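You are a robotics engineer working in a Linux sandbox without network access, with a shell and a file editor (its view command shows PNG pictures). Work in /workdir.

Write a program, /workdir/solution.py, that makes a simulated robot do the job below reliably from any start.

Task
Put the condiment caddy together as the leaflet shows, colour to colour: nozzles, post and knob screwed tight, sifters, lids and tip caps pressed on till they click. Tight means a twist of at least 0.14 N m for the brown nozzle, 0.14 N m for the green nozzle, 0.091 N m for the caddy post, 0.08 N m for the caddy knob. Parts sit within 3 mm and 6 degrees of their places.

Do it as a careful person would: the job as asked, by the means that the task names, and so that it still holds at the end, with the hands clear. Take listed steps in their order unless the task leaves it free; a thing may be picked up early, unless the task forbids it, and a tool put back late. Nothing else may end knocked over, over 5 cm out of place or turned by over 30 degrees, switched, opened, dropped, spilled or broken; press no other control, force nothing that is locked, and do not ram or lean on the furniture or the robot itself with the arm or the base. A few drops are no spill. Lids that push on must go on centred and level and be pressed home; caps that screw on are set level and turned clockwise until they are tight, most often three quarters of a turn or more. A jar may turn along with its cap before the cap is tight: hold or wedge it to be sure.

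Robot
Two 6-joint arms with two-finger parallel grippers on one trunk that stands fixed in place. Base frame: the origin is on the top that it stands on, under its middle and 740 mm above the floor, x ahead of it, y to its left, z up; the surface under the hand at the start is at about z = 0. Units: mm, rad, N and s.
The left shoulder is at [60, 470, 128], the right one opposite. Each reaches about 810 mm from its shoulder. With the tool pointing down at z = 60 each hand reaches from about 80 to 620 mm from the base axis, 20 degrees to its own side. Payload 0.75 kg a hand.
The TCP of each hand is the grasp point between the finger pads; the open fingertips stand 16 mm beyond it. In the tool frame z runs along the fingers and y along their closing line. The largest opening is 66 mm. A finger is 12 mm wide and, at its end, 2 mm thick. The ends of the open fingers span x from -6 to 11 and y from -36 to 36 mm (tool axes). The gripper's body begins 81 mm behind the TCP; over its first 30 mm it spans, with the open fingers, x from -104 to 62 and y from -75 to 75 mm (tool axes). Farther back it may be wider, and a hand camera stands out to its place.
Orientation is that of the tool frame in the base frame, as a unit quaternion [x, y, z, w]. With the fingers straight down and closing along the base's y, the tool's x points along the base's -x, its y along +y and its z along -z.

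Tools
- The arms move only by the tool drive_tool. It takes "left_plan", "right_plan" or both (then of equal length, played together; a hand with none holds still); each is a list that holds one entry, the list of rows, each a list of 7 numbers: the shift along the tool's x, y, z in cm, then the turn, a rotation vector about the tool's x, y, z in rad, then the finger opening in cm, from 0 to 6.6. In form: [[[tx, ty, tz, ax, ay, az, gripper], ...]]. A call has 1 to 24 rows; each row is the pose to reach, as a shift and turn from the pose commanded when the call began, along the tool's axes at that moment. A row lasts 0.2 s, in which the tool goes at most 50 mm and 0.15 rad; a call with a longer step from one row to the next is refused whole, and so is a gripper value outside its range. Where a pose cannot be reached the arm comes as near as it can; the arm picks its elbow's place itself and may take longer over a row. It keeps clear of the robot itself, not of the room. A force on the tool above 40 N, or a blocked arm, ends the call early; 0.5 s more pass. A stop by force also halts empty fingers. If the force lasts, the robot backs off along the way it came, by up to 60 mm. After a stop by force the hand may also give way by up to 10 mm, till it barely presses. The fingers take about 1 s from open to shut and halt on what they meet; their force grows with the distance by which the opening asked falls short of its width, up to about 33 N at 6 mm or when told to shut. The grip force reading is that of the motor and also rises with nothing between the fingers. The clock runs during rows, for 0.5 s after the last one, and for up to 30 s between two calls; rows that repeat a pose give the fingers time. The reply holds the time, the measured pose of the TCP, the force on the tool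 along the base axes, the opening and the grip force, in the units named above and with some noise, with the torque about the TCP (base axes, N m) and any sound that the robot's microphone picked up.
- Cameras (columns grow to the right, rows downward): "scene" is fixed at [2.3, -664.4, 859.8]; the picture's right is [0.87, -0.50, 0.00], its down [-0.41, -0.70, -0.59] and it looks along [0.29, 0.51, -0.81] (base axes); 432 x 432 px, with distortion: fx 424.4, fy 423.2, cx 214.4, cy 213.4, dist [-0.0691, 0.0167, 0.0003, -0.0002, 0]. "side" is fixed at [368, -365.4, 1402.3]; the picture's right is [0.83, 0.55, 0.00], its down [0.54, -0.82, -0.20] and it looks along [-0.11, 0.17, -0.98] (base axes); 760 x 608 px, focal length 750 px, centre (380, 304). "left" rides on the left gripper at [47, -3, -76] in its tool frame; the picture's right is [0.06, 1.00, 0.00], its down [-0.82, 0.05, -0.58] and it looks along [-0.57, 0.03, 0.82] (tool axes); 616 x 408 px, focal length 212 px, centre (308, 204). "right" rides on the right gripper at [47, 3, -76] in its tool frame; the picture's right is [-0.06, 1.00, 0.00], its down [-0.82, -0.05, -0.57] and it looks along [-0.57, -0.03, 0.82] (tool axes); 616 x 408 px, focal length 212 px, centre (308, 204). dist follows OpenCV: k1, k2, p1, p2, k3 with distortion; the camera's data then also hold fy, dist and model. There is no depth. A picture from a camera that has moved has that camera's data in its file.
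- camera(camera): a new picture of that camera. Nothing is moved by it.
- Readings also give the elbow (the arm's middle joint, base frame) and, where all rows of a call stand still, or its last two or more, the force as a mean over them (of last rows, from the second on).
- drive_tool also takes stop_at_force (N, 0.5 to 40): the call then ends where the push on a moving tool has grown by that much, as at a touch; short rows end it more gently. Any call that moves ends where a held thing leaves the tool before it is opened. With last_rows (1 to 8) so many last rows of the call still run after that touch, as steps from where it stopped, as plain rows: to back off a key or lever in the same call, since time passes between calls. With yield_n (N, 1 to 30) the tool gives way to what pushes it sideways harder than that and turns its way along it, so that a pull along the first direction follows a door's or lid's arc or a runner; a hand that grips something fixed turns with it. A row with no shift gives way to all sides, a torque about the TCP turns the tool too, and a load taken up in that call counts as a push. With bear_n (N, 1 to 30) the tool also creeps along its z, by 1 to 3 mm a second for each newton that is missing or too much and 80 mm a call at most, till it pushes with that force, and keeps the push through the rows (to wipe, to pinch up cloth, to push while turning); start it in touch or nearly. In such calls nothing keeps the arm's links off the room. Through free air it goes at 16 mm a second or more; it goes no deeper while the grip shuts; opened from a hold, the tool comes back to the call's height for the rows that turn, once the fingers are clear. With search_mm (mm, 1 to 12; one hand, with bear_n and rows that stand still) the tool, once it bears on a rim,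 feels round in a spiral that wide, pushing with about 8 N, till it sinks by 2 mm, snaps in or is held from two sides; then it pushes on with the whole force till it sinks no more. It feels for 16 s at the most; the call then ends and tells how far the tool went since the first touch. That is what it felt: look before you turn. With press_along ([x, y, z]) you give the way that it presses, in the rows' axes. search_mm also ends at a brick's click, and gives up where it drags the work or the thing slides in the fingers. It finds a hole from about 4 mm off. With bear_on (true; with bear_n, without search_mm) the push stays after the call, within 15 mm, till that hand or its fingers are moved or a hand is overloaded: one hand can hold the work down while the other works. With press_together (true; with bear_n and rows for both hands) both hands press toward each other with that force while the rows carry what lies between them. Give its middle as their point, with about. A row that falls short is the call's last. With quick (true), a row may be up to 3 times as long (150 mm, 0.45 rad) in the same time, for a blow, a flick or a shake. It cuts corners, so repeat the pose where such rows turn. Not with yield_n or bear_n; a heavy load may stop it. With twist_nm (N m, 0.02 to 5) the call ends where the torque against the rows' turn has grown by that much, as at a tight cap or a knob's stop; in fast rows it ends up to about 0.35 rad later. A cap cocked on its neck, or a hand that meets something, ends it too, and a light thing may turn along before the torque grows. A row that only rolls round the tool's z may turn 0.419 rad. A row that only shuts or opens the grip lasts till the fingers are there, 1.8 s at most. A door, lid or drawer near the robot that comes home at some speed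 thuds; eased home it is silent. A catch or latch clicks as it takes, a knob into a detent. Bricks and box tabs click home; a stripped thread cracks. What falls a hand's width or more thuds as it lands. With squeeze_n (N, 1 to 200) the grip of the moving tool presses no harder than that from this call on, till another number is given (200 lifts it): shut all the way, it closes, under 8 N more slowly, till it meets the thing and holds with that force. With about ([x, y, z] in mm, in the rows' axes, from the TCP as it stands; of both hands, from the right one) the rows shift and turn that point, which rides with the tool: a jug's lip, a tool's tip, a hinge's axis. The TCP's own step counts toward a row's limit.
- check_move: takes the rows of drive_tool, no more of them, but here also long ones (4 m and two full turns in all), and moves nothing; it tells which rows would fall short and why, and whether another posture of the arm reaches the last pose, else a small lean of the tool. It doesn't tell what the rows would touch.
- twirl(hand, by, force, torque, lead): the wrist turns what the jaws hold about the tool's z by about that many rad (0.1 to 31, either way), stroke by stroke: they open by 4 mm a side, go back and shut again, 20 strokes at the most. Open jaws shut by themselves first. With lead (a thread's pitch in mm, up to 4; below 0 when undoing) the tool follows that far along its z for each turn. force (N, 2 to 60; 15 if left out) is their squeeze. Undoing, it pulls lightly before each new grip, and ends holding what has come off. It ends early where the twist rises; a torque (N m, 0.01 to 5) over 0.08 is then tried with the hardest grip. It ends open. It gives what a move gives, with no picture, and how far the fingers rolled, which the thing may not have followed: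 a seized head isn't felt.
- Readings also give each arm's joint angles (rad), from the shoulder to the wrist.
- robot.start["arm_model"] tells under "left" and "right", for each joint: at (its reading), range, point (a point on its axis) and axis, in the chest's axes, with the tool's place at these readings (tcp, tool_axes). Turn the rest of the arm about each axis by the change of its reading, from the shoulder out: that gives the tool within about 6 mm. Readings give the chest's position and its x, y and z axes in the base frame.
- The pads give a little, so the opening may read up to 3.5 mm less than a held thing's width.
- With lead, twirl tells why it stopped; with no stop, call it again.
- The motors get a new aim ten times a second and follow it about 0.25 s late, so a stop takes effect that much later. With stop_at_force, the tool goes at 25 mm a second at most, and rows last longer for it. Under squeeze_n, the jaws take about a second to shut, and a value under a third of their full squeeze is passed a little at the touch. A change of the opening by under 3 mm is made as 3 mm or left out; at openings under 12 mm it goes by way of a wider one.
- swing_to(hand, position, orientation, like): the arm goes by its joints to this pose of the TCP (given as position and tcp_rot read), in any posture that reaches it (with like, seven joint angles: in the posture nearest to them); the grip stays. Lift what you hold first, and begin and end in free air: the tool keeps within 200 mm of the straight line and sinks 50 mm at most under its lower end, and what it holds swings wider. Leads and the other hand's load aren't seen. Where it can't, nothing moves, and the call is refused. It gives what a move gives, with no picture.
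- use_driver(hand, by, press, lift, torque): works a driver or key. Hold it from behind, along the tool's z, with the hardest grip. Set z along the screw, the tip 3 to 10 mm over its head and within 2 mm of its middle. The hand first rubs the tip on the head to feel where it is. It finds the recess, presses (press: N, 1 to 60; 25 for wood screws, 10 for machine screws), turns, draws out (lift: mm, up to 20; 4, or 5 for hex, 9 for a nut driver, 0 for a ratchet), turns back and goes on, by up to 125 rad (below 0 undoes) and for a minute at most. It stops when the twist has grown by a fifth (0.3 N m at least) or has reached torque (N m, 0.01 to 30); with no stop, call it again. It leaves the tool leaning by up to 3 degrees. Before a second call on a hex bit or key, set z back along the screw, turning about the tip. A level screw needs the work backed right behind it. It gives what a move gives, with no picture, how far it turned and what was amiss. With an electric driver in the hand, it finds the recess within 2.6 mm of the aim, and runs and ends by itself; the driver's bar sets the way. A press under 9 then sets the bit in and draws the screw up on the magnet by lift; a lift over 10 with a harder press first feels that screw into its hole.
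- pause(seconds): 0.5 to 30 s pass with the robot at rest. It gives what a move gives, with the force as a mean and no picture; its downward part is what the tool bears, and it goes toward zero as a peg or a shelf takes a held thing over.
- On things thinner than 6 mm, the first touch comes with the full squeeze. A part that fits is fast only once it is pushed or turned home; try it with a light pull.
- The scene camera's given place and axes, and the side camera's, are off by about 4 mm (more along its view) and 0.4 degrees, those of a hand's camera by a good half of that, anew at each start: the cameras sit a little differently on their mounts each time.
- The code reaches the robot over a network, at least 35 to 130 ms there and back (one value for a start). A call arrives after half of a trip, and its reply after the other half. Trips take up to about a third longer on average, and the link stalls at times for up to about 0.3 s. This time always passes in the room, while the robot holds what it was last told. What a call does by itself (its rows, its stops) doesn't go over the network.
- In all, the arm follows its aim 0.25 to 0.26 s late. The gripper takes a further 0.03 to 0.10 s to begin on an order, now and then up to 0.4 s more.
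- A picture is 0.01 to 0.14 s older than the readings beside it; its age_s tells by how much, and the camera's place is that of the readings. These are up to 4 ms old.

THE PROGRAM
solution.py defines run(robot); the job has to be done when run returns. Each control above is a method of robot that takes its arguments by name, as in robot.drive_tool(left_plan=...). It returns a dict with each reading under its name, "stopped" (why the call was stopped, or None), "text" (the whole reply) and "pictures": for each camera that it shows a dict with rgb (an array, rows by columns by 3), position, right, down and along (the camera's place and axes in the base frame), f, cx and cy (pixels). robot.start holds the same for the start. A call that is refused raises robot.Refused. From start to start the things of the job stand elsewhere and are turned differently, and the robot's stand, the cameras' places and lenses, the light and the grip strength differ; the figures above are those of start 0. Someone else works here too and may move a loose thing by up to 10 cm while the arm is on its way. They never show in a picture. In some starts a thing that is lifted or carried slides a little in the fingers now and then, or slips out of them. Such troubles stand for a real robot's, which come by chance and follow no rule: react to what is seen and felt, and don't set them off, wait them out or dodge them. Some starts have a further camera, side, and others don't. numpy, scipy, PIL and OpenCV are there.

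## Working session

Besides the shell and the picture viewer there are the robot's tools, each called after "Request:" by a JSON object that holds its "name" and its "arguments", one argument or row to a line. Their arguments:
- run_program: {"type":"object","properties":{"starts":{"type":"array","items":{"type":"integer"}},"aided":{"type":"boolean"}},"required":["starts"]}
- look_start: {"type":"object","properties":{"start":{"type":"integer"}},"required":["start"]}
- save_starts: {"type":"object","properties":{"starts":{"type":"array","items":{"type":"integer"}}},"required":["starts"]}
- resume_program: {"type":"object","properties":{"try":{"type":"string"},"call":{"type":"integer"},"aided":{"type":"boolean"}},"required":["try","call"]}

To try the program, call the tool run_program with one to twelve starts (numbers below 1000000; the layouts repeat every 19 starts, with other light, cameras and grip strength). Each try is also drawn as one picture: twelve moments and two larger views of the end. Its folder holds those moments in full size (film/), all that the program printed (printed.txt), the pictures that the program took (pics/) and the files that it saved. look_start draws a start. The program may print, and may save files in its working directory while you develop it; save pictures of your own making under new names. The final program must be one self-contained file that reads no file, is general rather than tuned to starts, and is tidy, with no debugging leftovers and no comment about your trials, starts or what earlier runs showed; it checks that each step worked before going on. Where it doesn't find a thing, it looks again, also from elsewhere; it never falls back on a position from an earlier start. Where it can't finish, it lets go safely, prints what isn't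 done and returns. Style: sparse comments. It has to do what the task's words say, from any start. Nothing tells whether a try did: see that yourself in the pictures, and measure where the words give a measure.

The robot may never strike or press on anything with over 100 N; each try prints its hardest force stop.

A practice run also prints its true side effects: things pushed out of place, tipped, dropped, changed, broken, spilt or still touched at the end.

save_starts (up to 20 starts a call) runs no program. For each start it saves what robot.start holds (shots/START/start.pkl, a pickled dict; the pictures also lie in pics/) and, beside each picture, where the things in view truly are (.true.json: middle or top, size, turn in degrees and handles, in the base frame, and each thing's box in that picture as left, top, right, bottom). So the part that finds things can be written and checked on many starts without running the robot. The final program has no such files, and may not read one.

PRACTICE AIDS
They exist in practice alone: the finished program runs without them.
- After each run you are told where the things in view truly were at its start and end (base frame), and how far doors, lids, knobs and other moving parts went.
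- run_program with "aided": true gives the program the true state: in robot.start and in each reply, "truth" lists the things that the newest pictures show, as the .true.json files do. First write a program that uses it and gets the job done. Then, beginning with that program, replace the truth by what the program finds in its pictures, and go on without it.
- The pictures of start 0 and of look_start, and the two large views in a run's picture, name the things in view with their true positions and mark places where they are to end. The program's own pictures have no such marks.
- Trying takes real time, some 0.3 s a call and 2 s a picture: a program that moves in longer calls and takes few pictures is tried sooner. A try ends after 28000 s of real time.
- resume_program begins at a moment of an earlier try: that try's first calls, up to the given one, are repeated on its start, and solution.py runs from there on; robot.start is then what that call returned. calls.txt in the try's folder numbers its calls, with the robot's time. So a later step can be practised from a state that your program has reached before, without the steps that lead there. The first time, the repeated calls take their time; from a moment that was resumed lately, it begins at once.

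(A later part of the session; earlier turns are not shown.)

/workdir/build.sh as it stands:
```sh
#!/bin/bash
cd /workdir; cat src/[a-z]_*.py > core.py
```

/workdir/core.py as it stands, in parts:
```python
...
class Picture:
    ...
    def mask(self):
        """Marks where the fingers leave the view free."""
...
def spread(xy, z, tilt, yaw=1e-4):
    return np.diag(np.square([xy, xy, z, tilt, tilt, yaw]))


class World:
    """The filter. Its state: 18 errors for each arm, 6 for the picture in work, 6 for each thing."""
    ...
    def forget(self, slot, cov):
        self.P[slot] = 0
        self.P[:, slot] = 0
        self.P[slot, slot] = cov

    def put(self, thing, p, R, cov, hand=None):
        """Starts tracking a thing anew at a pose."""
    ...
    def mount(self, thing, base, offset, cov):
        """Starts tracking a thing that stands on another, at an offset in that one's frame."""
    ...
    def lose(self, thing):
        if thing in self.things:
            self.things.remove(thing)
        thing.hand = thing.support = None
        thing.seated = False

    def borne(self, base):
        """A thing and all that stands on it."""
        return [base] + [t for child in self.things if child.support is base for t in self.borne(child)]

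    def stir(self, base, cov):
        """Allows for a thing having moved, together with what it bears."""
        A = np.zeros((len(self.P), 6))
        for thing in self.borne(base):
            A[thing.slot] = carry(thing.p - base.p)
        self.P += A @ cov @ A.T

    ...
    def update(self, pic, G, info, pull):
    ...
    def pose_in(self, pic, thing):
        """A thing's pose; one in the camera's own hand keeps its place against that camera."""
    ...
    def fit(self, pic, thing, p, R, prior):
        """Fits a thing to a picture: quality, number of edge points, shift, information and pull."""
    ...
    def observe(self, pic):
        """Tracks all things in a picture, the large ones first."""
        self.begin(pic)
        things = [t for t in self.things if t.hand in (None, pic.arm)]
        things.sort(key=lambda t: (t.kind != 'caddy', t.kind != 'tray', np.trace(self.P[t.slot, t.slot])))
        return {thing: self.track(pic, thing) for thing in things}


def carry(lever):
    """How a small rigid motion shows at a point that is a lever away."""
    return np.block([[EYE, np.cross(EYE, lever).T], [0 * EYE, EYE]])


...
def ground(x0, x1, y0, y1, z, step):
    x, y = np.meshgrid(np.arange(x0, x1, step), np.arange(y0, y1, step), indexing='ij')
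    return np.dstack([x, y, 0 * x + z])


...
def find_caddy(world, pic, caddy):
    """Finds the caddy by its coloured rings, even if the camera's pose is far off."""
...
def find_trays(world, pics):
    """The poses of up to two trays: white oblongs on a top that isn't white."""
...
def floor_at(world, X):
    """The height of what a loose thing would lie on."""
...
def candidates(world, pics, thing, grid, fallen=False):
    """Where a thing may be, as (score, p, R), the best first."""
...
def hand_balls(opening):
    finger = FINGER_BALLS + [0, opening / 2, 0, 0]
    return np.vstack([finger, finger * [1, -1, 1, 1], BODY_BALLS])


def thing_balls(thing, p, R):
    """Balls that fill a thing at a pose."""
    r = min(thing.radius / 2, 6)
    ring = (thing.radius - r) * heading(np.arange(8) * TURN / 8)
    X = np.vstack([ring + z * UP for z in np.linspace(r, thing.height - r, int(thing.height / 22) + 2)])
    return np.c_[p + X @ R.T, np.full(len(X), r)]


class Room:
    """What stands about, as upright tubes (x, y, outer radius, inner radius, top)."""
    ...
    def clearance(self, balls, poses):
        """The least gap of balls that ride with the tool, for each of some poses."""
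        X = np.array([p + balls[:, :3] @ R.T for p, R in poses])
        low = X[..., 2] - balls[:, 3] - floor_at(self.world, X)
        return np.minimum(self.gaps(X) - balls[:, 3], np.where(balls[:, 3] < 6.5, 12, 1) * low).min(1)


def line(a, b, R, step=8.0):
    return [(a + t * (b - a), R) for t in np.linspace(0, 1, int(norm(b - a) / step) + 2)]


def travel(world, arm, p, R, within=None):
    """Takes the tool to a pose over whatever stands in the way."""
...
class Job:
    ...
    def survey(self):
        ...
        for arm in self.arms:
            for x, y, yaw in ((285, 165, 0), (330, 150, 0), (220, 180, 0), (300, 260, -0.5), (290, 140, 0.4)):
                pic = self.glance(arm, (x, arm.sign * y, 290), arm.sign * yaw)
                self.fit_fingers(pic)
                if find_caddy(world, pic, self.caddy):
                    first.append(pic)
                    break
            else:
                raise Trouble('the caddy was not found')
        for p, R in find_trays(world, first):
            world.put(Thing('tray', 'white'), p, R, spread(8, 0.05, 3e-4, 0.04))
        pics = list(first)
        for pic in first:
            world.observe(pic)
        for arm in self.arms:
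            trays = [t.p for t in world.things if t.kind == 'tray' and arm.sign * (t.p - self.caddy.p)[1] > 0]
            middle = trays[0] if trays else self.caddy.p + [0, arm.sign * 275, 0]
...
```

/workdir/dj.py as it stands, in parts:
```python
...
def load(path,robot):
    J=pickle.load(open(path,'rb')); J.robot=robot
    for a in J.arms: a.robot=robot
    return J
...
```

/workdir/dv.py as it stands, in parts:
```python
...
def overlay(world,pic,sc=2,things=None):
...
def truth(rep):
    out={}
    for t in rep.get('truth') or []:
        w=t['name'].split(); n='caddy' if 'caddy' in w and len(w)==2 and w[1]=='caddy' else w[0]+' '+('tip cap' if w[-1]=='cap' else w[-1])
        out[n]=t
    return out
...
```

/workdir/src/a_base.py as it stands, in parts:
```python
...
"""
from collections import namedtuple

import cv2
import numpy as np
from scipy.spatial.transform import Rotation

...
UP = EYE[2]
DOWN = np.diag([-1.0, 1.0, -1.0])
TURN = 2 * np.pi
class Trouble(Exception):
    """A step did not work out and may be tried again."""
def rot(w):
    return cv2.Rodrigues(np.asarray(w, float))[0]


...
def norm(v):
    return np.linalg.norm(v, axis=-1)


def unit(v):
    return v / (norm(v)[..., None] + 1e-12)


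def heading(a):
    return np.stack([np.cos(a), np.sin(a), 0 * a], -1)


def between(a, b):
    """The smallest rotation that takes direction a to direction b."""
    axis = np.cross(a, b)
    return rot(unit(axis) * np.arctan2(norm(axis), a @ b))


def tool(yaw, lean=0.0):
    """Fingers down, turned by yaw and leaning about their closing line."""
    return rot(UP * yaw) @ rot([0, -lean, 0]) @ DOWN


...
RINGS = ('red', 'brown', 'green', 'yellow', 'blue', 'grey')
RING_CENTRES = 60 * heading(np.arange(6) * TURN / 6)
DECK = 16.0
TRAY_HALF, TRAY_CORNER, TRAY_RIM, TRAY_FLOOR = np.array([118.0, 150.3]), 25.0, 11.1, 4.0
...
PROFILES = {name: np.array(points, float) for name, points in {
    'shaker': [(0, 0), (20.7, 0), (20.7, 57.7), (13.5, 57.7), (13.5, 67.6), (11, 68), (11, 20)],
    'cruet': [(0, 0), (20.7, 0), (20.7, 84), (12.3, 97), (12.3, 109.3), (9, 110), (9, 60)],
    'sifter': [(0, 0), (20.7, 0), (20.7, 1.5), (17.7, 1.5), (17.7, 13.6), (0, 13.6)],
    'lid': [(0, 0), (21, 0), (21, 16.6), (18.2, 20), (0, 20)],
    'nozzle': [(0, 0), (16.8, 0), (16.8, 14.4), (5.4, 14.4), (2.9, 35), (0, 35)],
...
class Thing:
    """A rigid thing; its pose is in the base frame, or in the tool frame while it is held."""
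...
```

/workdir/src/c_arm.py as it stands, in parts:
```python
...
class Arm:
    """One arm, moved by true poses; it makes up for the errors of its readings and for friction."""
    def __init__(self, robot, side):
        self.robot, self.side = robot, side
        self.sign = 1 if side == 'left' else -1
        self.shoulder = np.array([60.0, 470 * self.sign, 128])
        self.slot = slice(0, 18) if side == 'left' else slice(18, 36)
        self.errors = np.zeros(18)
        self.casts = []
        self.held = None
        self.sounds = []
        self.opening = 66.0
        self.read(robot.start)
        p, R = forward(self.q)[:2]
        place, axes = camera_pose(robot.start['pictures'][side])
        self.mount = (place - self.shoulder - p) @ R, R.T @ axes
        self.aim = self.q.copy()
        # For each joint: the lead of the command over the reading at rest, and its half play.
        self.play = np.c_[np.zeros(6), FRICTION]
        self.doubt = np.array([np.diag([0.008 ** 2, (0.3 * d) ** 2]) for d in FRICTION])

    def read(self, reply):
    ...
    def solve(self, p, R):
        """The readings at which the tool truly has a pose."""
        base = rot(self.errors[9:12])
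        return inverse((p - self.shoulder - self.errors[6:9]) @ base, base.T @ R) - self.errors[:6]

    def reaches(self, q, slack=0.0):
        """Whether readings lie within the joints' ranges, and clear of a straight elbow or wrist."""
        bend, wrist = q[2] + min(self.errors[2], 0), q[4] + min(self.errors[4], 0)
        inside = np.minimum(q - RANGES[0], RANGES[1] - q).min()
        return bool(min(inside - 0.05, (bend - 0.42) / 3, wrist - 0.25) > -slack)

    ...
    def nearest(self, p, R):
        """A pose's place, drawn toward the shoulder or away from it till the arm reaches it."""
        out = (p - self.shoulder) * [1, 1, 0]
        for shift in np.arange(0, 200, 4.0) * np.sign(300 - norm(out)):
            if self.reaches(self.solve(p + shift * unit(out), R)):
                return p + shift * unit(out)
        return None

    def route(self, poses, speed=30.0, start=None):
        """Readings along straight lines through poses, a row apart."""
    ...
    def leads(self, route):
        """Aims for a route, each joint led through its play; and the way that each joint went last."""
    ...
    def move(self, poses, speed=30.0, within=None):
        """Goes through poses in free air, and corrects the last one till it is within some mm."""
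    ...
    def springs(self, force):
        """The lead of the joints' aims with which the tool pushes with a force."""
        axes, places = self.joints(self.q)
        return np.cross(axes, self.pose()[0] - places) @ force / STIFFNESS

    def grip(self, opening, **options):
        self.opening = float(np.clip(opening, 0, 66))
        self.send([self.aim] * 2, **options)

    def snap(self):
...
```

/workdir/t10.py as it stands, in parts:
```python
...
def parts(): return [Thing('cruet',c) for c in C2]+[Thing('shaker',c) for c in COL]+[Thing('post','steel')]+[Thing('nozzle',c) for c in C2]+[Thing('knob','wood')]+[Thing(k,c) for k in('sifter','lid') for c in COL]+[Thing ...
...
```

```bash
cd /workdir; rm src/f_job.py; cat > src/f_bench.py <<'E'


# ---------------------------------------------------------------- handling parts

SHAKERS = ('yellow', 'red', 'grey', 'blue')
CRUETS = ('green', 'brown')

# Where a part is gripped: the height on it, how far beyond the TCP that lies, and its width there.
# The height of its seat on its base; how far above the seat it meets the base, and then comes to rest.
Kind = namedtuple('Kind', 'colours base grip depth width seat entry rest')
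KINDS = {
    'shaker': Kind(SHAKERS, 'caddy', 44, 2, 41, DECK, 16, 0),
    'sifter': Kind(SHAKERS, 'shaker', 8, 13, 34.5, 58, 10, 1),
    'lid': Kind(SHAKERS, 'sifter', 10, 10, 41.5, 1.5, 12, 1),
    'cruet': Kind(CRUETS, 'caddy', 68, 2, 41, DECK, 16, 0),
    'nozzle': Kind(CRUETS, 'cruet', 8, 10, 33, 98.5, 11.5, 6),
    'tip cap': Kind(CRUETS, 'nozzle', 14, 6, 17.5, 15, 20, 1.5),
    'post': Kind(['steel'], 'caddy', 120, 0, 14, DECK, 13, 4),
    'knob': Kind(['wood'], 'post', 20, 4, 34.5, 155, 13, 6.5),
}
# Turns of the thread, and the twist that makes it tight.
THREADS = {'nozzle': (1.5, 0.14), 'post': (4, 0.091), 'knob': (6, 0.08)}
YAWS = np.arange(-12, 12) * TURN / 24
FINGERTIP = np.array([3.7, 0, 16.5])


class Part(Thing):
    def __init__(self, kind, colour, base):
        super().__init__(kind, colour)
        self.spec, self.base = KINDS[kind], base
        self.offset = self.spec.seat * UP
        if base.kind == 'caddy' and colour in RINGS:
            self.offset = self.offset + RING_CENTRES[RINGS.index(colour)]
        self.home = self.offset + getattr(base, 'home', 0)
        self.turned = 0.0

    def seat(self):
        return self.base.p + self.base.R @ self.offset

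    def stands(self):
        return self.R[2, 2] > 0.9

    def lies(self):
        return abs(self.R[2, 2]) < 0.7

    def leeway(self, xy):
        """How a part may have moved on what it rests on."""
        return spread(xy, 0.1, 0.001, xy / 20 if self.lies() else 1e-4)


class Grip:
    """A way to take a part; the yaw counts from the part's heading if it lies on its side."""

    def __init__(self, arm, part, yaw, lean=0.0, spare=14.0):
        self.arm, self.part, self.yaw, self.lean = arm, part, yaw, lean
        self.opening = part.spec.width + spare

    def pose(self, back=0.0):
        part, axis = self.part, self.part.R[:, 2]
        if part.lies():
            R = tool(self.yaw + np.arctan2(axis[1], axis[0]), self.lean)
            point = np.array([FINGERTIP[0], 0, max(part.spec.depth, 21 - part.radius)])
        else:
            R = tool(self.yaw, self.lean)
            point = np.array([0 if part.kind in THREADS else 2.5, 0, part.spec.depth])
        return part.p + part.spec.grip * axis - R @ (point + back * UP), R

    def clear(self):
        return clear_of(self.part, *self.pose())


def clear_of(part, p, R):
    """How far the tool must draw back from a pose for its fingertips to be past a part."""
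    foot, axis = (part.p - p) @ R[:, 2], part.R[:, 2] @ R[:, 2]
    return FINGERTIP[2] + 1 - foot - min(0, part.height * axis) + part.radius * np.sqrt(max(1 - axis ** 2, 0))


def level(part):
    """The tool's axes that hold a part upright, or on its side if it is too far from that."""
    axis = DOWN @ part.R[:, 2]
    return between(axis, UP if axis[2] > 0.4 else unit(axis * [1, 1, 0])) @ DOWN


class Bench:
    """Finds the parts, takes them up and sets them down."""

    def __init__(self, robot):
        self.arms = [Arm(robot, 'left'), Arm(robot, 'right')]
        self.world = World(self.arms)
        self.caddy = Thing('caddy', 'wood')
        self.parts, self.busy = [], set(self.arms)
        for kind, spec in KINDS.items():
            for colour in spec.colours:
                bases = [t for t in self.parts if t.kind == spec.base and t.colour in (colour, 'steel')]
                self.parts.append(Part(kind, colour, bases[0] if bases else self.caddy))

    def park(self, arm):
        if arm in self.busy:
            travel(self.world, arm, np.array([240, 430 * arm.sign, 250]), tool(0))
            self.busy.remove(arm)

    def use(self, arm):
        self.park(self.arms[arm is self.arms[0]])
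        self.busy.add(arm)

    def look(self, arm):
        """Takes a picture, and gives how well it shows each thing where it is thought to be."""
        self.picture = arm.snap()
        return self.world.observe(self.picture)

    def view(self, arm, p, yaw):
        self.use(arm)
        R = tool(yaw)
        p = arm.nearest(np.array(p, float), R)
        if p is None:
            raise Trouble(f'the {arm.side} hand cannot look from there')
        travel(self.world, arm, p, R)
        return self.look(arm)

    def fit_fingers(self, pic):
        fingers = Thing('fingers', None, np.zeros(3))
        fingers.hand = pic.arm
        self.world.track(pic, fingers)
        pic.mask()

    def survey(self):
        """Finds the caddy, the trays and the parts, and learns the arms' errors from them."""
        def glance(p, yaw):
            arm.move([(arm.nearest(np.array(p, float), tool(yaw)), tool(yaw))], 40)
            return arm.snap()

        world, first = self.world, []
        for arm in self.arms:
            for x, y, yaw in ((285, 165, 0), (330, 150, 0), (220, 180, 0), (300, 260, -0.5), (290, 140, 0.4)):
                pic = glance((x, arm.sign * y, 290), arm.sign * yaw)
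                self.fit_fingers(pic)
                if find_caddy(world, pic, self.caddy):
                    first.append(pic)
                    break
            else:
                raise Trouble('the caddy was not found')
        for p, R in find_trays(world, first):
            world.put(Thing('tray', 'white'), p, R, spread(8, 0.05, 3e-4, 0.04))
        pics = list(first)
        for pic in first:
            world.observe(pic)
        for arm in self.arms:
            trays = [t.p for t in world.things if t.kind == 'tray' and arm.sign * (t.p - self.caddy.p)[1] > 0]
            middle = trays[0] if trays else self.caddy.p + [0, arm.sign * 275, 0]
            for dx, dy, yaw in ((45, -45, 0), (20, 55, 0.9), (-20, 20, -0.9), (-75, 15, 0)):
                pics.append(glance(middle + [dx, arm.sign * dy, 255], arm.sign * yaw))
                world.observe(pics[-1])
        # Once more, now that the filter is linearised near the truth.
        for arm in self.arms:
            world.forget(arm.slot, world.ARM)
        for thing in world.things:
            world.forget(thing.slot, spread(20, 0.05, 3e-4, 0.03))
        for pic in first:
            self.fit_fingers(pic)
        for pic in pics:
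            world.observe(pic)
        grid = self.floor()
        # Tall parts are looked for first, since they hide others.
        order = ('cruet', 'shaker', 'nozzle', 'knob', 'sifter', 'lid', 'tip cap', 'post')
        for part in sorted(self.parts, key=lambda t: order.index(t.kind)):
            self.detect(part, pics, grid[grid[:, 2] == TRAY_FLOOR], False, 0.38)
        for pic in pics:
            world.observe(pic)

    def floor(self):
        grid = ground(60, Room(self.world).back + 20, -700, 700, 0, 3.0).reshape(-1, 3)
        grid[:, 2] = floor_at(self.world, grid)
        return grid

    def detect(self, part, pics, grid, fallen, least):
        found = candidates(self.world, pics, part, grid, fallen)
        if not found or found[0][0] < least:
            return False
        _, p, R = found[0]
        self.world.put(part, p, R, spread(2.5, 0.3, 0.003, 0.15 if abs(R[2, 2]) < 0.7 else 1e-4))
        if part.kind == 'post' and part.stands() and p[2] > 1 and not any(t.kind == 'socket' for t in self.world.things):
            self.world.mount(Thing('socket', 'white'), part, np.zeros(3), spread(1, 0.1, 0.001))
            self.world.things[-1].support = None
        return True

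    def search(self, part):
        """Looks for a part, first round the place where it was last, then everywhere."""
        places = [t.p for t in self.world.things if t.kind in ('tray', 'caddy')]
        places += [np.array([170.0, y, 0]) for y in (0, -250, 250)]
        if part.p is not None:
            places = [part.p] + sorted(places, key=lambda p: norm(p - part.p))
        for place in places:
            arm, pics = max(self.arms, key=lambda a: a.spare(place)), []
            for yaw in (0, 1.2, -1.2):
                with suppress(Trouble):
                    self.view(arm, place * [1, 1, 0] + 25 * heading(yaw) + 240 * UP, yaw)
                    pics.append(self.picture)
            grid = self.floor()
            if pics and self.detect(part, pics, grid[norm(grid - place * [1, 1, 0]) < 220], True, 0.45):
                for pic in pics:
                    self.world.observe(pic)
                return
        raise Trouble(f'the {part.name} was not found')

    def plan_grip(self, part, arms, leans):
        """The grip with the most room round the fingers, or None."""
        room, axis = Room(self.world, [part, part.support]), part.R[:, 2]
        options = []
        for arm, lean, spare in product(arms, leans, (14, 8)):
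            for yaw in (0, TURN / 2) if part.lies() else YAWS:
                grip = Grip(arm, part, yaw, lean, spare)
                p, R = grip.pose()
                top = grip.pose(grip.clear())[0]
                if part.lies() and R[:, 2] @ axis > 0.3:
                    continue
                if all(arm.reaches(arm.solve(at, R)) for at in (p, top, p + 20 * UP)):
                    gap = room.clearance(hand_balls(grip.opening), line(p, top, R)).min()
                    cost = 0.7 * abs(np.arctan2(-R[1, 0], -R[0, 0])) + 14 * abs(lean) - min(arm.spare(p), 60) / 20
                    if gap > 0.5:
                        options.append((min(gap, 9) + spare / 2 - cost, grip))
        return max(options, key=lambda o: o[0])[1] if options else None

    def sight(self, part, seen):
        if (seen[part] or 0) < 0.42:
            self.world.lose(part)
            raise Trouble(f'the {part.name} is not where it was')

    def grasp(self, grip):
        """Closes the fingers on a part, with two looks at it on the way."""
        arm, part, world = grip.arm, grip.part, self.world
        arm.opening = grip.opening
        p, R = grip.pose()
        world.stir(part, part.leeway(2.5))
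        above = p + (Grip(arm, part, grip.yaw).clear() + 40) * UP
        self.sight(part, self.view(arm, above, np.arctan2(-R[1, 0], -R[0, 0])))
        travel(world, arm, *grip.pose(grip.clear() + 2), within=1.5)
        world.stir(part, part.leeway(0.5))
        self.sight(part, self.look(arm))
        arm.move([grip.pose(grip.clear()), grip.pose()], 10, 0.7)
        arm.grip(0)
        if abs(arm.width - part.spec.width) > 3:
            world.lose(part)
            raise Trouble(f'the fingers did not close on the {part.name}')

    def take(self, grip):
        arm, part = grip.arm, grip.part
        self.grasp(grip)
        p, R = arm.pose()
        # The pads centre the part and turn it square to their closing line.
        axis, point = part.R[:, 2] @ R, (part.p + part.spec.grip * part.R[:, 2] - p) @ R * [1, 0, 1]
        square = between(axis, unit(axis * [1, 0, 1])) @ R.T @ part.R
        self.world.put(part, point - part.spec.grip * square[:, 2], square, self.slack(part, square, 0.6, 0.5, 0.008), arm)
        arm.held, part.support = part, None
        lift = 42 if part.kind == 'post' else 22
        arm.move([(p + lift * UP, R)], 10)
        self.inspect(arm, True)

    @staticmethod
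    def slack(part, R, x, z, tilt):
        """How a held part may lie otherwise in the fingers, turning about where they touch it."""
        A = carry(-part.spec.grip * R[:, 2])
        return A @ np.diag(np.square([x, 0.15, z, 0.003, tilt, 0.003])) @ A.T

    def inspect(self, arm, fresh=False):
        """Looks round with a part in the hand, and takes note if that has slid in the fingers."""
        part, world = arm.held, self.world
        if abs(arm.width - part.spec.width) > 4:
            raise Trouble(f'the {part.name} has slipped out')
        seen = self.look(arm)
        p, R = world.pose_in(self.picture, part)
        axes = np.kron(np.eye(2), R @ part.R.T)
        wide = self.slack(part, part.R, 3, 4, 0.1)
        stay, slide = (world.fit(self.picture, part, p, R, axes @ cov @ axes.T)
                       for cov in (self.slack(part, part.R, 0.4, 0.4, 0.006), wide))
        slid = stay and slide and slide[0] > max(stay[0] + 0.1, 0.5)
        if slid:
            world.stir(part, wide)
        if slid or fresh:
            world.track(self.picture, part)
        return seen

    def lower(self, arm, goal, heights):
        """Lowers the tool step by step till it is held up; gives the height that it got to."""
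        free = min(arm.force[2], 0) + 2
        for h in heights:
            aims = arm.leads(arm.route([goal(h)], 4))[0]
            if not arm.send(aims + aims[-1:]):
                raise Trouble(f'the {arm.side} arm was stopped: {arm.reply["stopped"]}')
            lag = arm.pose()[0][2] - goal(h)[0][2]
            if lag > 0.8 and lag + (arm.force[2] - free) / 4 > 2.5:
                break
        return h + lag

    def release(self, arm):
        arm.relax()
        arm.grip(arm.width + 10)
        arm.held = None

    def withdraw(self, arm, part):
        """Draws the open fingers off a part, and looks at it."""
        p, R = arm.pose()
        past = p - (clear_of(part, p, R) + 2) * R[:, 2]
        above = arm.nearest(past + 30 * UP, R)
        arm.move([(past, R)] + ([] if above is None else [(above, R)]), 14)
        return self.look(arm)

    def spots(self, part):
        """Free, flat places that both hands reach, the best first."""
        grid = ground(120, 480, -225, 226, 0, 15.0).reshape(-1, 3)
        grid[:, 2] = floor_at(self.world, grid)
        room = Room(self.world)
        free = room.gaps(grid + 3 * UP) - part.radius
        reach = np.minimum(*(arm.spare(grid + (part.height + 25) * UP) for arm in self.arms))
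        score = np.minimum(free, 35) + np.minimum(reach, 40) / 2 + np.minimum(room.gaps(grid + 70 * UP), 130) / 4
        score[(free < 12) | (reach < 4) | (grid[:, 2] > TRAY_FLOOR)] = 0
        out = []
        while score.max() > 0 and len(out) < 6:
            out.append(grid[score.argmax()])
            score[norm(grid - out[-1]) < 35] = 0
        return out

    def set_down(self, arm):
        """Sets the held part down where either hand can take it anew."""
        part, room = arm.held, Room(self.world)

        def pose(spot, yaw, h):
            R = rot(UP * yaw) @ level(part)
            axis = R @ part.R[:, 2]
            foot = spot if axis[2] > 0.5 else spot + part.radius * UP - part.spec.grip * axis
            return foot + h * UP - R @ part.p, R

        options = []
        for (rank, spot), yaw in product(enumerate(self.spots(part)), YAWS):
            p, R = pose(spot, yaw, 0)
            back = p - (part.height - part.spec.grip + 25) * R[:, 2]
            if all(arm.reaches(arm.solve(at, R)) for at in (p, p + 25 * UP, back)):
                gap = room.clearance(hand_balls(part.spec.width + 10), line(p, back, R, 20)).min()
                axis = R @ part.R[:, 2]
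                if axis[2] < 0.5:
                    gap = min(gap, room.clearance(thing_balls(part, part.p, part.R), [(p + 6 * UP, R)])[0])
                # A lying part is best taken from its top end, so that is turned toward the shoulder.
                cost = abs(yaw) if axis[2] > 0.5 else 12 * axis @ unit((spot - arm.shoulder) * [1, 1, 0])
                if gap > 3:
                    options.append((min(gap, 12) - cost - rank, spot, yaw))
        if not options:
            raise Trouble(f'there is no room to set the {part.name} down')
        goal = partial(pose, *max(options, key=lambda o: o[0])[1:])
        travel(self.world, arm, *goal(25))
        self.inspect(arm)
        arm.move([goal(4)], 10, 0.8)
        if self.lower(arm, goal, np.arange(1.5, -9, -2)) > 4:
            raise Trouble(f'the {part.name} met something above the table')
        p, R = part.pose()
        self.release(arm)
        axis = R[:, 2]
        R = between(axis, UP if axis[2] > 0.5 else unit(axis * [1, 1, 0])) @ R
        p[2] = floor_at(self.world, p) + (0 if axis[2] > 0.5 else part.radius)
        self.world.put(part, p, R, spread(2, 0.2, 0.002, 1e-4 if axis[2] > 0.5 else 0.05))
        self.withdraw(arm, part)
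E
cat > src/g_job.py <<'E'


# ---------------------------------------------------------------- the job

# Where a part is tried when it does not drop onto its base at once.
PECKS = np.vstack([np.zeros(3), heading(np.array([0, 3, 1, 4, 2, 5]) * TURN / 6),
                   2 * heading((np.arange(12) * 5 + 0.5) * TURN / 12)])
ROLL_ENDS = (-2.7, 2.75)
SKIRT = 14.4


class Job(Bench):
    def hover(self, part):
        """The place of the TCP, in the caddy's frame, from which a part goes onto its base."""
        spec = part.spec
        return part.home * [1, 1, 0] + (max(part.home[2] + spec.entry + 8, 75) + spec.grip + spec.depth) * UP

    def fitters(self, part):
        """The arms that reach a part's seat."""
        spare = [arm.spare(self.caddy.p + self.caddy.R @ self.hover(part)) for arm in self.arms]
        return [arm for arm, mm in zip(self.arms, spare) if mm >= min(0, max(spare))]

    def bring_near(self):
        """Draws the caddy by its stud, no farther than needed, till a hand reaches each seat."""
        caddy, world = self.caddy, self.world
        hovers = np.array([self.hover(part) for part in self.parts])

        def spare(p, turn):
            X = p[..., None, :] + hovers @ (rot(UP * turn) @ caddy.R).T
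            return np.maximum(*(arm.spare(X) for arm in self.arms)).min(-1)

        if spare(caddy.p, 0) > 0:
            return
        shifts = ground(-140, 41, -100, 101, 0, 4.0).reshape(-1, 3)
        room = Room(world, world.borne(caddy))
        gaps = np.min([room.gaps(caddy.p + t * shifts + 5 * UP) for t in (0, 0.25, 0.5, 0.75, 1)], 0) - caddy.radius
        shifts = shifts[gaps > min(8, gaps.max() - 1)]
        options = []
        for turn in np.linspace(-0.42, 0.42, 7):
            costs = norm(shifts) + 25 * abs(turn) + 20 * np.maximum(6 - spare(caddy.p + shifts, turn), 0)
            options.append((costs.min(), turn, caddy.p + shifts[costs.argmin()]))
        _, turn, target = min(options, key=lambda o: o[0])
        arm = max(self.arms, key=lambda a: a.spare(caddy.p))
        R = tool(-turn / 2)
        stud = (DECK + 2.5) * UP - R @ FINGERTIP
        arm.opening = 22
        self.view(arm, caddy.p + stud + 90 * UP, -turn / 2)
        travel(world, arm, caddy.p + stud + 25 * UP, R, 1.5)
        self.look(arm)
        arm.move([(caddy.p + stud, R)], 8, 0.7)
        arm.grip(0)
        p, R = arm.pose()
        local = (caddy.p - p) @ R, R.T @ caddy.R
        R = rot(UP * turn) @ R
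        try:
            arm.move([(target - R @ local[0], R)], 5)
        finally:
            p, R = arm.pose()
            self.release(arm)
            x = (R @ local[1])[:, 0]
            world.put(caddy, (p + R @ local[0]) * [1, 1, 0], rot(UP * np.arctan2(x[1], x[0])), spread(4, 0.05, 3e-4, 0.12))
            arm.move([(p + 25 * UP, R)], 12)
        if (self.view(arm, p + 130 * UP, 0)[caddy] or 0) < 0.5:
            self.refind_caddy(arm)

    def refind_caddy(self, arm):
        for yaw in (0, 1.2, -1.2):
            self.view(arm, self.caddy.p + 280 * UP, yaw)
            self.world.stir(self.caddy, spread(40, 0.01, 1e-5, 0.3))
            if find_caddy(self.world, self.picture, self.caddy):
                return
        raise Trouble('the caddy was not found again')

    def fetch(self, part):
        """Gets a part upright into a hand that reaches its seat, by way of the table where need be."""
        for _ in range(6):
            if part not in self.world.things:
                self.search(part)
            if part.stands():
                grip = self.plan_grip(part, self.fitters(part), [0])
                if grip:
                    self.take(grip)
                    return grip.arm
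                grip = self.plan_grip(part, self.arms, [0, 0.2, 0.4, -0.2, -0.4])
            else:
                grip = self.plan_grip(part, self.arms, [TURN / 8, -TURN / 8]) or self.plan_grip(part, self.arms, [0])
            if not grip:
                self.world.lose(part)
                raise Trouble(f'no hand can get at the {part.name}')
            self.take(grip)
            self.set_down(grip.arm)
        raise Trouble(f'the {part.name} could not be stood up within reach')

    def insert(self, arm, part):
        """Sets the held part onto its base, as far as it goes without force."""
        spec, room = part.spec, Room(self.world, [part.base])

        def pose(yaw, aside, h):
            R = rot(UP * yaw) @ level(part)
            return part.seat() + aside + h * UP - R @ part.p, R

        options = []
        for yaw in YAWS:
            p, R = pose(yaw, 0, 0)
            q = arm.solve(p, R)
            if arm.reaches(q, 0.03):
                gap = room.clearance(hand_balls(spec.width + 10), line(p, p + 60 * UP, R)).min()
                options.append((min(gap, 9) - (3 * abs(q[5] - ROLL_ENDS[0]) if part.kind in THREADS else abs(yaw)), yaw))
        if not options:
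            raise Trouble(f'the seat of the {part.name} is out of reach')
        yaw = max(options)[1]
        p, R = pose(yaw, 0, max(spec.entry + 30, 95 - part.home[2]))
        travel(self.world, arm, arm.nearest(p, R), R)
        self.inspect(arm)
        arm.move([pose(yaw, 0, spec.entry + 10), pose(yaw, 0, spec.entry + 6)], 14, 1.2)
        self.inspect(arm)
        heights = np.r_[np.arange(spec.entry, max(spec.entry - 6, spec.rest + 2), -2.5), spec.rest - np.arange(-2, 7, 2)]
        before = []
        for aside in PECKS * (1.3 if part.base.kind == 'post' or part.kind == 'post' else 1.8):
            goal = partial(pose, yaw, aside)
            arm.move(before + [goal(spec.entry + 3.5)], 8, 0.5)
            arm.sounds.clear()
            h = self.lower(arm, goal, heights)
            if h < spec.rest + min(3.5, (spec.entry - spec.rest) / 2):
                break
            before = [goal(spec.entry + 3.5)]
        else:
            raise Trouble(f'the {part.name} did not go onto its base')
        arm.push(6)
        aside = (part.pose()[0] - part.seat()) @ part.base.R * [1, 1, 0]
        if part.base.kind in ('shaker', 'sifter', 'cruet', 'nozzle'):
            bottle = next(t for t in self.parts if t.home[2] == DECK and t.colour == part.colour)
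            self.world.stir(bottle, spread(0.7, 0.01, 1e-4))
        if part.kind in ('shaker', 'cruet'):
            self.world.mount(part, part.base, part.offset + aside, spread(1, 0.15, 0.002))
        else:
            self.world.mount(part, part.base, part.offset + spec.rest * UP, spread(0.2, 0.4, 0.003))
        arm.held, part.turned = None, 0.0

    def bear_on(self, arm, part, height, opening):
        """Sets the fingertips down on a flat top of a part."""
        R = between(arm.pose()[1][:, 2], -UP) @ arm.pose()[1]

        def goal(h):
            return part.p + (height + h) * UP - R @ FINGERTIP, R

        arm.grip(opening)
        arm.move([goal(part.height - height + 6), goal(5)], 10, 0.6)
        return self.lower(arm, goal, np.arange(2, -8, -2))

    def click(self, arm, part):
        """Presses a part home, first as it is held, then from above."""
        def pressed(forces):
            for force in forces:
                if not arm.clicked():
                    arm.push(force)
            return arm.clicked()

        if not pressed((11, 16, 21)):
            self.release(arm)
            self.withdraw(arm, part)
            self.bear_on(arm, part, part.height, 0 if part.kind == 'tip cap' else 18)
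            if not pressed((15, 24, 30, 35)):
                raise Trouble(f'the {part.name} did not click')

    def regrip(self, arm, part):
        """Opens, winds the wrist back and closes again, level and on the thread's axis."""
        self.release(arm)
        height = arm.pose()[0][2]
        arm.roll(ROLL_ENDS[0] - arm.q[5])
        arm.drags.append(-arm.twist)
        R = between(arm.pose()[1][:, 2], -UP) @ arm.pose()[1]
        self.look(arm)
        arm.move([(np.array([*part.seat()[:2], height]), R)], within=0.5)
        arm.grip(0)
        if abs(arm.width - part.spec.width) > 3:
            raise Trouble(f'the fingers did not close on the {part.name}')

    def tighten(self, arm, tight, step, count):
        """Turns on in small steps till the twist, less the wrist's own friction, is well over a value."""
        friction, twists = max(np.median(arm.drags), 0.04), []
        for _ in range(count):
            arm.roll(step, step / 2)
            twists.append(arm.mean_twist() - friction)
            if len(twists) > 1 and np.mean(twists[-2:]) > 1.5 * tight:
                return True
        # Where something slips before that, the mean over the slipping counts.
        return np.mean(twists[count // 2:]) > 1.15 * tight

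    def screw(self, arm, part):
        turns, tight = THREADS[part.kind]
        p, R = arm.pose()
        if R[2, 2] > -0.9995 or norm((p - part.seat())[:2]) > 1.5:
            self.regrip(arm, part)
        # A cruet turns along before its nozzle is tight, so that is only run down here.
        end = turns * TURN + (0.9 if part.kind == 'nozzle' else 2 * TURN)
        while part.turned < end - 0.1:
            if arm.q[5] > ROLL_ENDS[1] - 0.5:
                self.regrip(arm, part)
            arm.push(10 if part.kind == 'nozzle' else 6)
            start, left = arm.q[5], turns * TURN - part.turned
            if part.kind == 'nozzle':
                free = arm.roll(min(ROLL_ENDS[1] - start, 2.8, end - part.turned), 0.3)
            elif left > 1.5:
                free = arm.roll(min(ROLL_ENDS[1] - start, left - 1.2), 0.35, twist_nm=0.12)
            else:
                free = arm.roll(min(ROLL_ENDS[1] - start, 2.3), 0.1, twist_nm=0.09)
            part.turned += arm.q[5] - start
            if part.kind != 'nozzle' and (not free or arm.mean_twist() > 0.14):
                if arm.q[5] > ROLL_ENDS[1] - 0.7:
                    self.regrip(arm, part)
                arm.push(6)
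                if self.tighten(arm, tight, 0.08, 10):
                    return
                part.turned += 0.8
        if part.kind != 'nozzle':
            raise Trouble(f'the {part.name} did not come tight')
        # Borne down on, the cruet's foot holds on the deck till the nozzle is tight.
        self.world.mount(part, part.base, part.offset, spread(0.2, 0.5, 0.003))
        self.release(arm)
        self.withdraw(arm, part)
        for _ in range(3):
            arm.roll(-1.5 - arm.q[5])
            self.look(arm)
            self.bear_on(arm, part, SKIRT, 24)
            arm.push(15)
            arm.grip(0)
            for _ in range(2):
                arm.push(25)
                arm.push(33)
                if self.tighten(arm, tight, 0.2, 8):
                    return
            self.release(arm)
            self.withdraw(arm, part)
        raise Trouble(f'the {part.name} did not come tight')

    def install(self, part):
        if part.support is part.base:
            grip = self.plan_grip(part, self.fitters(part), [0])
            if not grip:
                raise Trouble(f'no hand can get at the {part.name}')
            arm = grip.arm
            self.grasp(grip)
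        else:
            arm = self.fetch(part)
            self.insert(arm, part)
        if part.kind in THREADS:
            self.screw(arm, part)
        elif part.base is not self.caddy:
            self.click(arm, part)
        if part.kind not in ('shaker', 'cruet'):
            self.world.mount(part, part.base, part.offset, spread(0.2, 0.4, 0.003))
        self.release(arm)
        if (self.withdraw(arm, part)[part] or 0) < 0.3:
            self.sight(part, self.view(arm, part.p + (part.height + 70) * UP, 0))
        part.seated = True

    def recover(self):
        """Frees the hands after a step that went wrong."""
        for arm in self.busy.copy():
            arm.relax()
            part = arm.held
            if part and abs(arm.width - part.spec.width) < 4:
                with suppress(Trouble):
                    p, R = arm.pose()
                    arm.move([(p + 25 * UP, R)], 10)
                with suppress(Trouble):
                    self.set_down(arm)
            if arm.held:
                part.p, part.R = part.pose()
                self.world.lose(part)
                arm.held = None
            arm.grip(max(arm.opening, arm.width + 10))
            with suppress(Trouble):
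                p, R = arm.pose()
                arm.move([(p - 35 * R[:, 2], R)], 12)

    def attempt(self, step, tries):
        for _ in range(tries):
            try:
                return step()
            except Trouble as trouble:
                print(f'Trying again: {trouble}.')
                self.recover()

    def assemble(self):
        self.survey()
        self.attempt(self.bring_near, 3)
        for part in self.parts:
            if part.base is self.caddy or part.base.seated:
                self.attempt(partial(self.install, part), 7)

    def finish(self):
        for arm in self.arms:
            self.attempt(partial(self.park, arm), 2)
        left = [part.name for part in self.parts if not part.seated]
        print('Not done: ' + ', '.join(left) + '.' if left else 'The caddy is put together.')


def run(robot):
    job = Job(robot)
    try:
        job.assemble()
    except (Trouble, robot.Refused) as trouble:
        print(f'Stopped: {trouble}.')
        job.recover()
    job.finish()
E
python - <<'E'
def sub(path, old, new, count=1):
    s=open(path).read(); assert old in s,(path,old); open(path,'w').write(s.replace(old,new,count))
sub('src/a_base.py',"from collections import namedtuple\n","from collections import namedtuple\nfrom contextlib import suppress\nfrom functools import partial\nfrom itertools import product\n")
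C='src/c_arm.py'
sub(C,"        self.sounds = []\n","        self.sounds, self.drags = [], [0.05]\n")
sub(C,'''    def grip(self, opening, **options):
        self.opening = float(np.clip(opening, 0, 66))
        self.send([self.aim] * 2, **options)
''','''    def relax(self):
        self.send([self.q + self.play[:, 0]] * 2)

    def push(self, force):
        """Bears down with a force on what the tool has met."""
        rest, lead = np.r_[(self.q + self.play[:, 0])[:5], self.aim[5]], 0.9 * force
        for _ in range(4):
            if abs(self.force[2] - force) < 1.5 + force / 40:
                break
            if not self.send([rest + self.springs(-lead * UP)] * 3):
                break
            lead = np.clip(lead + 0.9 * (force - self.force[2]), 0, force + 10)

    def roll(self, angle, pace=0.4, **options):
        """Turns the last joint alone, clockwise from above; tells whether it went all the way."""
        count = int(abs(angle) / pace - 1e-6) + 1
        return self.send(self.aim + np.outer(np.arange(1, count + 1) * angle / count, np.eye(6)[5]), **options)

    def mean_twist(self):
        first = self.twist
        self.send([self.aim])
        return (first + self.twist) / 2

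    def clicked(self):
        return any(word in sound for sound in self.sounds for word in ('snap', 'click'))

    def grip(self, opening):
        self.opening = float(np.clip(opening, 0, 66))
        self.send([self.aim] * 2)
''')
E
./build.sh; python -c "import core"; cat > dev.py <<'E'
# development harness: logs and checkpoints round core
import sys, os, pickle, time, traceback, functools
sys.path.insert(0,'/workdir')
import numpy as np, cv2
import core
from core import *
from dv import overlay, truth
from dev0 import Log
class Count(Log):
    def __init__(s,robot):
        s.truth={}; super().__init__(robot); s.n=0
    def _put(s,name,kw,rep):
        s.__dict__['n']=s.__dict__.get('n',-1)+1; s.truth.update(truth(rep)); s.t=rep.get('t',s.__dict__.get('t',0)); super()._put(name,kw,rep)
G={'depth':0}
def log(*a):
    G['f'].write(f"{G['robot'].n:4d} {G['robot'].t:6.1f} "+'  '*G['depth']+' '.join(str(x) for x in a)+'\n'); G['f'].flush()
def save(J,name):
    r=J.arms[0].robot; pic=J.__dict__.pop('picture',None); reps=[a.reply for a in J.arms]
    for a in J.arms: a.robot=None; a.reply={k:v for k,v in a.reply.items() if k!='pictures'}
    os.makedirs('ck',exist_ok=True); pickle.dump(J,open(f'ck/{r.n:04d} {name}.ck','wb'))
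    for a,rep in zip(J.arms,reps): a.robot=r; a.reply=rep
    J.picture=pic
def extra(rep):
    return [l for l in rep['text'].split('\n') if l and not l.startswith(('left_','right_','chest','t:','left joints','right joints','truth'))]
def brief(x):
    if isinstance(x,Thing): return x.name
    if isinstance(x,Arm): return x.side
    if isinstance(x,Grip): return f'Grip({x.arm.side},{x.part.name},yaw {x.yaw:.2f},lean {x.lean:.2f},open {x.opening})'
    if isinstance(x,np.ndarray): return str(x.round(1)) if x.size<8 else '..'
    if isinstance(x,(float,np.floating)): return f'{x:.2f}'
    if isinstance(x,(list,tuple)): return '['+','.join(brief(y) for y in x[:5])+']'
    if isinstance(x,(int,bool,np.bool_,str)): return str(x)
    return ''
def trace(cls,name):
    f=getattr(cls,name)
    def g(self,*a,**k):
        log('>',name,*[brief(x) for x in a]); G['depth']+=1
        try: r=f(self,*a,**k)
        except Trouble as e: log('TROUBLE',e); raise
        finally: G['depth']-=1
        if brief(r): log('=',name,brief(r))
        return r
    setattr(cls,name,g)
def hook():
    for n in 'park search detect plan_grip grasp take inspect lower withdraw set_down'.split(): trace(Bench,n)
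    for n in 'bring_near refind_caddy insert bear_on click regrip tighten screw recover'.split(): trace(Job,n)
    send=Arm.send
    def send2(a,aims,**k):
        r=send(a,aims,**k); p,R=a.pose(); h=a.held
        log(a.side[0],len(aims),p.round(1),'tilt',np.degrees(R[:2,2]).round(1),'q6 %.2f'%a.q[5],'F',a.force.round(1),'T',a.twist,'w',a.width,k or '',*extra(a.reply)); return r
    Arm.send=send2
    look=Bench.look
    def look2(J,arm):
        snap=arm.snap; 
        def s2():
            pic=snap(); del arm.snap; save(J,'look'); return pic
        arm.snap=s2
        Q=look(J,arm); log('LOOK',{t.name:round(float(q),2) for t,q in Q.items() if q is not None and t.kind!='tray'})
        os.makedirs('ov',exist_ok=True); cv2.imwrite(f"ov/{G['robot'].n:04d}.jpg",overlay(J.world,J.picture,2),[1,88]); return Q
    Bench.look=look2
    track=World.track
    def track2(W,pic,t):
        p0,R0=t.p,t.R; q=track(W,pic,t)
        if t.hand and t.pieces: log('in hand',t.name,q and round(float(q),2),p0.round(1),'->',t.p.round(1),'axis',np.degrees(R0[:2,2]).round(1),'->',np.degrees(t.R[:2,2]).round(1))
        return q
    World.track=track2
    install=Job.install
    def install2(J,part):
        save(J,'install '+part.name); log('=== install',part.name); n=G['robot'].n
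        install(J,part)
        s=f'{part.name} seated; calls {n}-{G["robot"].n} t {G["robot"].t:.0f} off {(part.p-part.seat()).round(1)}'; log(s); print(s)
    Job.install=install2
    survey=Bench.survey
    def survey2(J):
        survey(J); save(J,'survey'); T=G['robot'].truth
        log('errors',[np.degrees(a.errors[:6]).round(1) for a in J.arms])
        for t in J.world.things: log(t.name,t.middle().round(1),t.R[:,2].round(2),T.get(t.name,{}).get('centre',''))
        print('missing after survey',[t.name for t in J.parts if t not in J.world.things])
    Bench.survey=survey2
def go(robot,ck=None,only=None,last=None):
    robot=Count(robot); G['robot']=robot; G['f']=open('log.txt','w'); hook()
    try:
        if ck is None and only is None: return core.run(robot)
        if ck:
            J=pickle.load(open(ck,'rb')); robot.n=int(os.path.basename(ck)[:4])
            for a in J.arms: a.robot=robot
            for t in J.parts:
                t.spec=KINDS[t.kind]; t.pieces=[(PROFILES[t.kind],np.zeros(3),t.colour)]; t.offset[2]=t.spec.seat
        else:
            J=Job(robot); J.survey(); J.attempt(J.bring_near,3)
        if callable(only): return only(J)
        for part in J.parts:
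            if not part.seated and (only is None or part.name in only or part.kind in only) and (part.base is J.caddy or part.base.seated): J.attempt(partial(J.install,part),7)
        J.finish()
    except Exception: traceback.print_exc(file=sys.stdout)
    finally: print('cpu',round(time.process_time()))
E
cat > solution.py <<'E'
import sys; sys.path.insert(0,'/workdir')
import dev
def run(robot): dev.go(robot)
E
python -c "import dev"
```

```text
(no output)
```

```bash
cd /workdir; cat > solution.py <<'E'
import sys, os; sys.path.insert(0,'/workdir')
import dev
def caps(J):
    for t in J.parts:
        if t.kind=='tip cap':
            print(t.name,t.R[:,2])
            def f():
                arm=J.fetch(t); print('fetched',t.name); J.set_down(arm); t.R=t.R
            J.attempt(f,2)
            if t in J.world.things:
                pass
def run(robot):
    s=int(os.getcwd().split('start')[-1])
    if s==7: dev.go(robot,only=caps)
    else: dev.go(robot,only=['yellow shaker','yellow sifter','yellow lid'])
E
```

```text
(no output)
```

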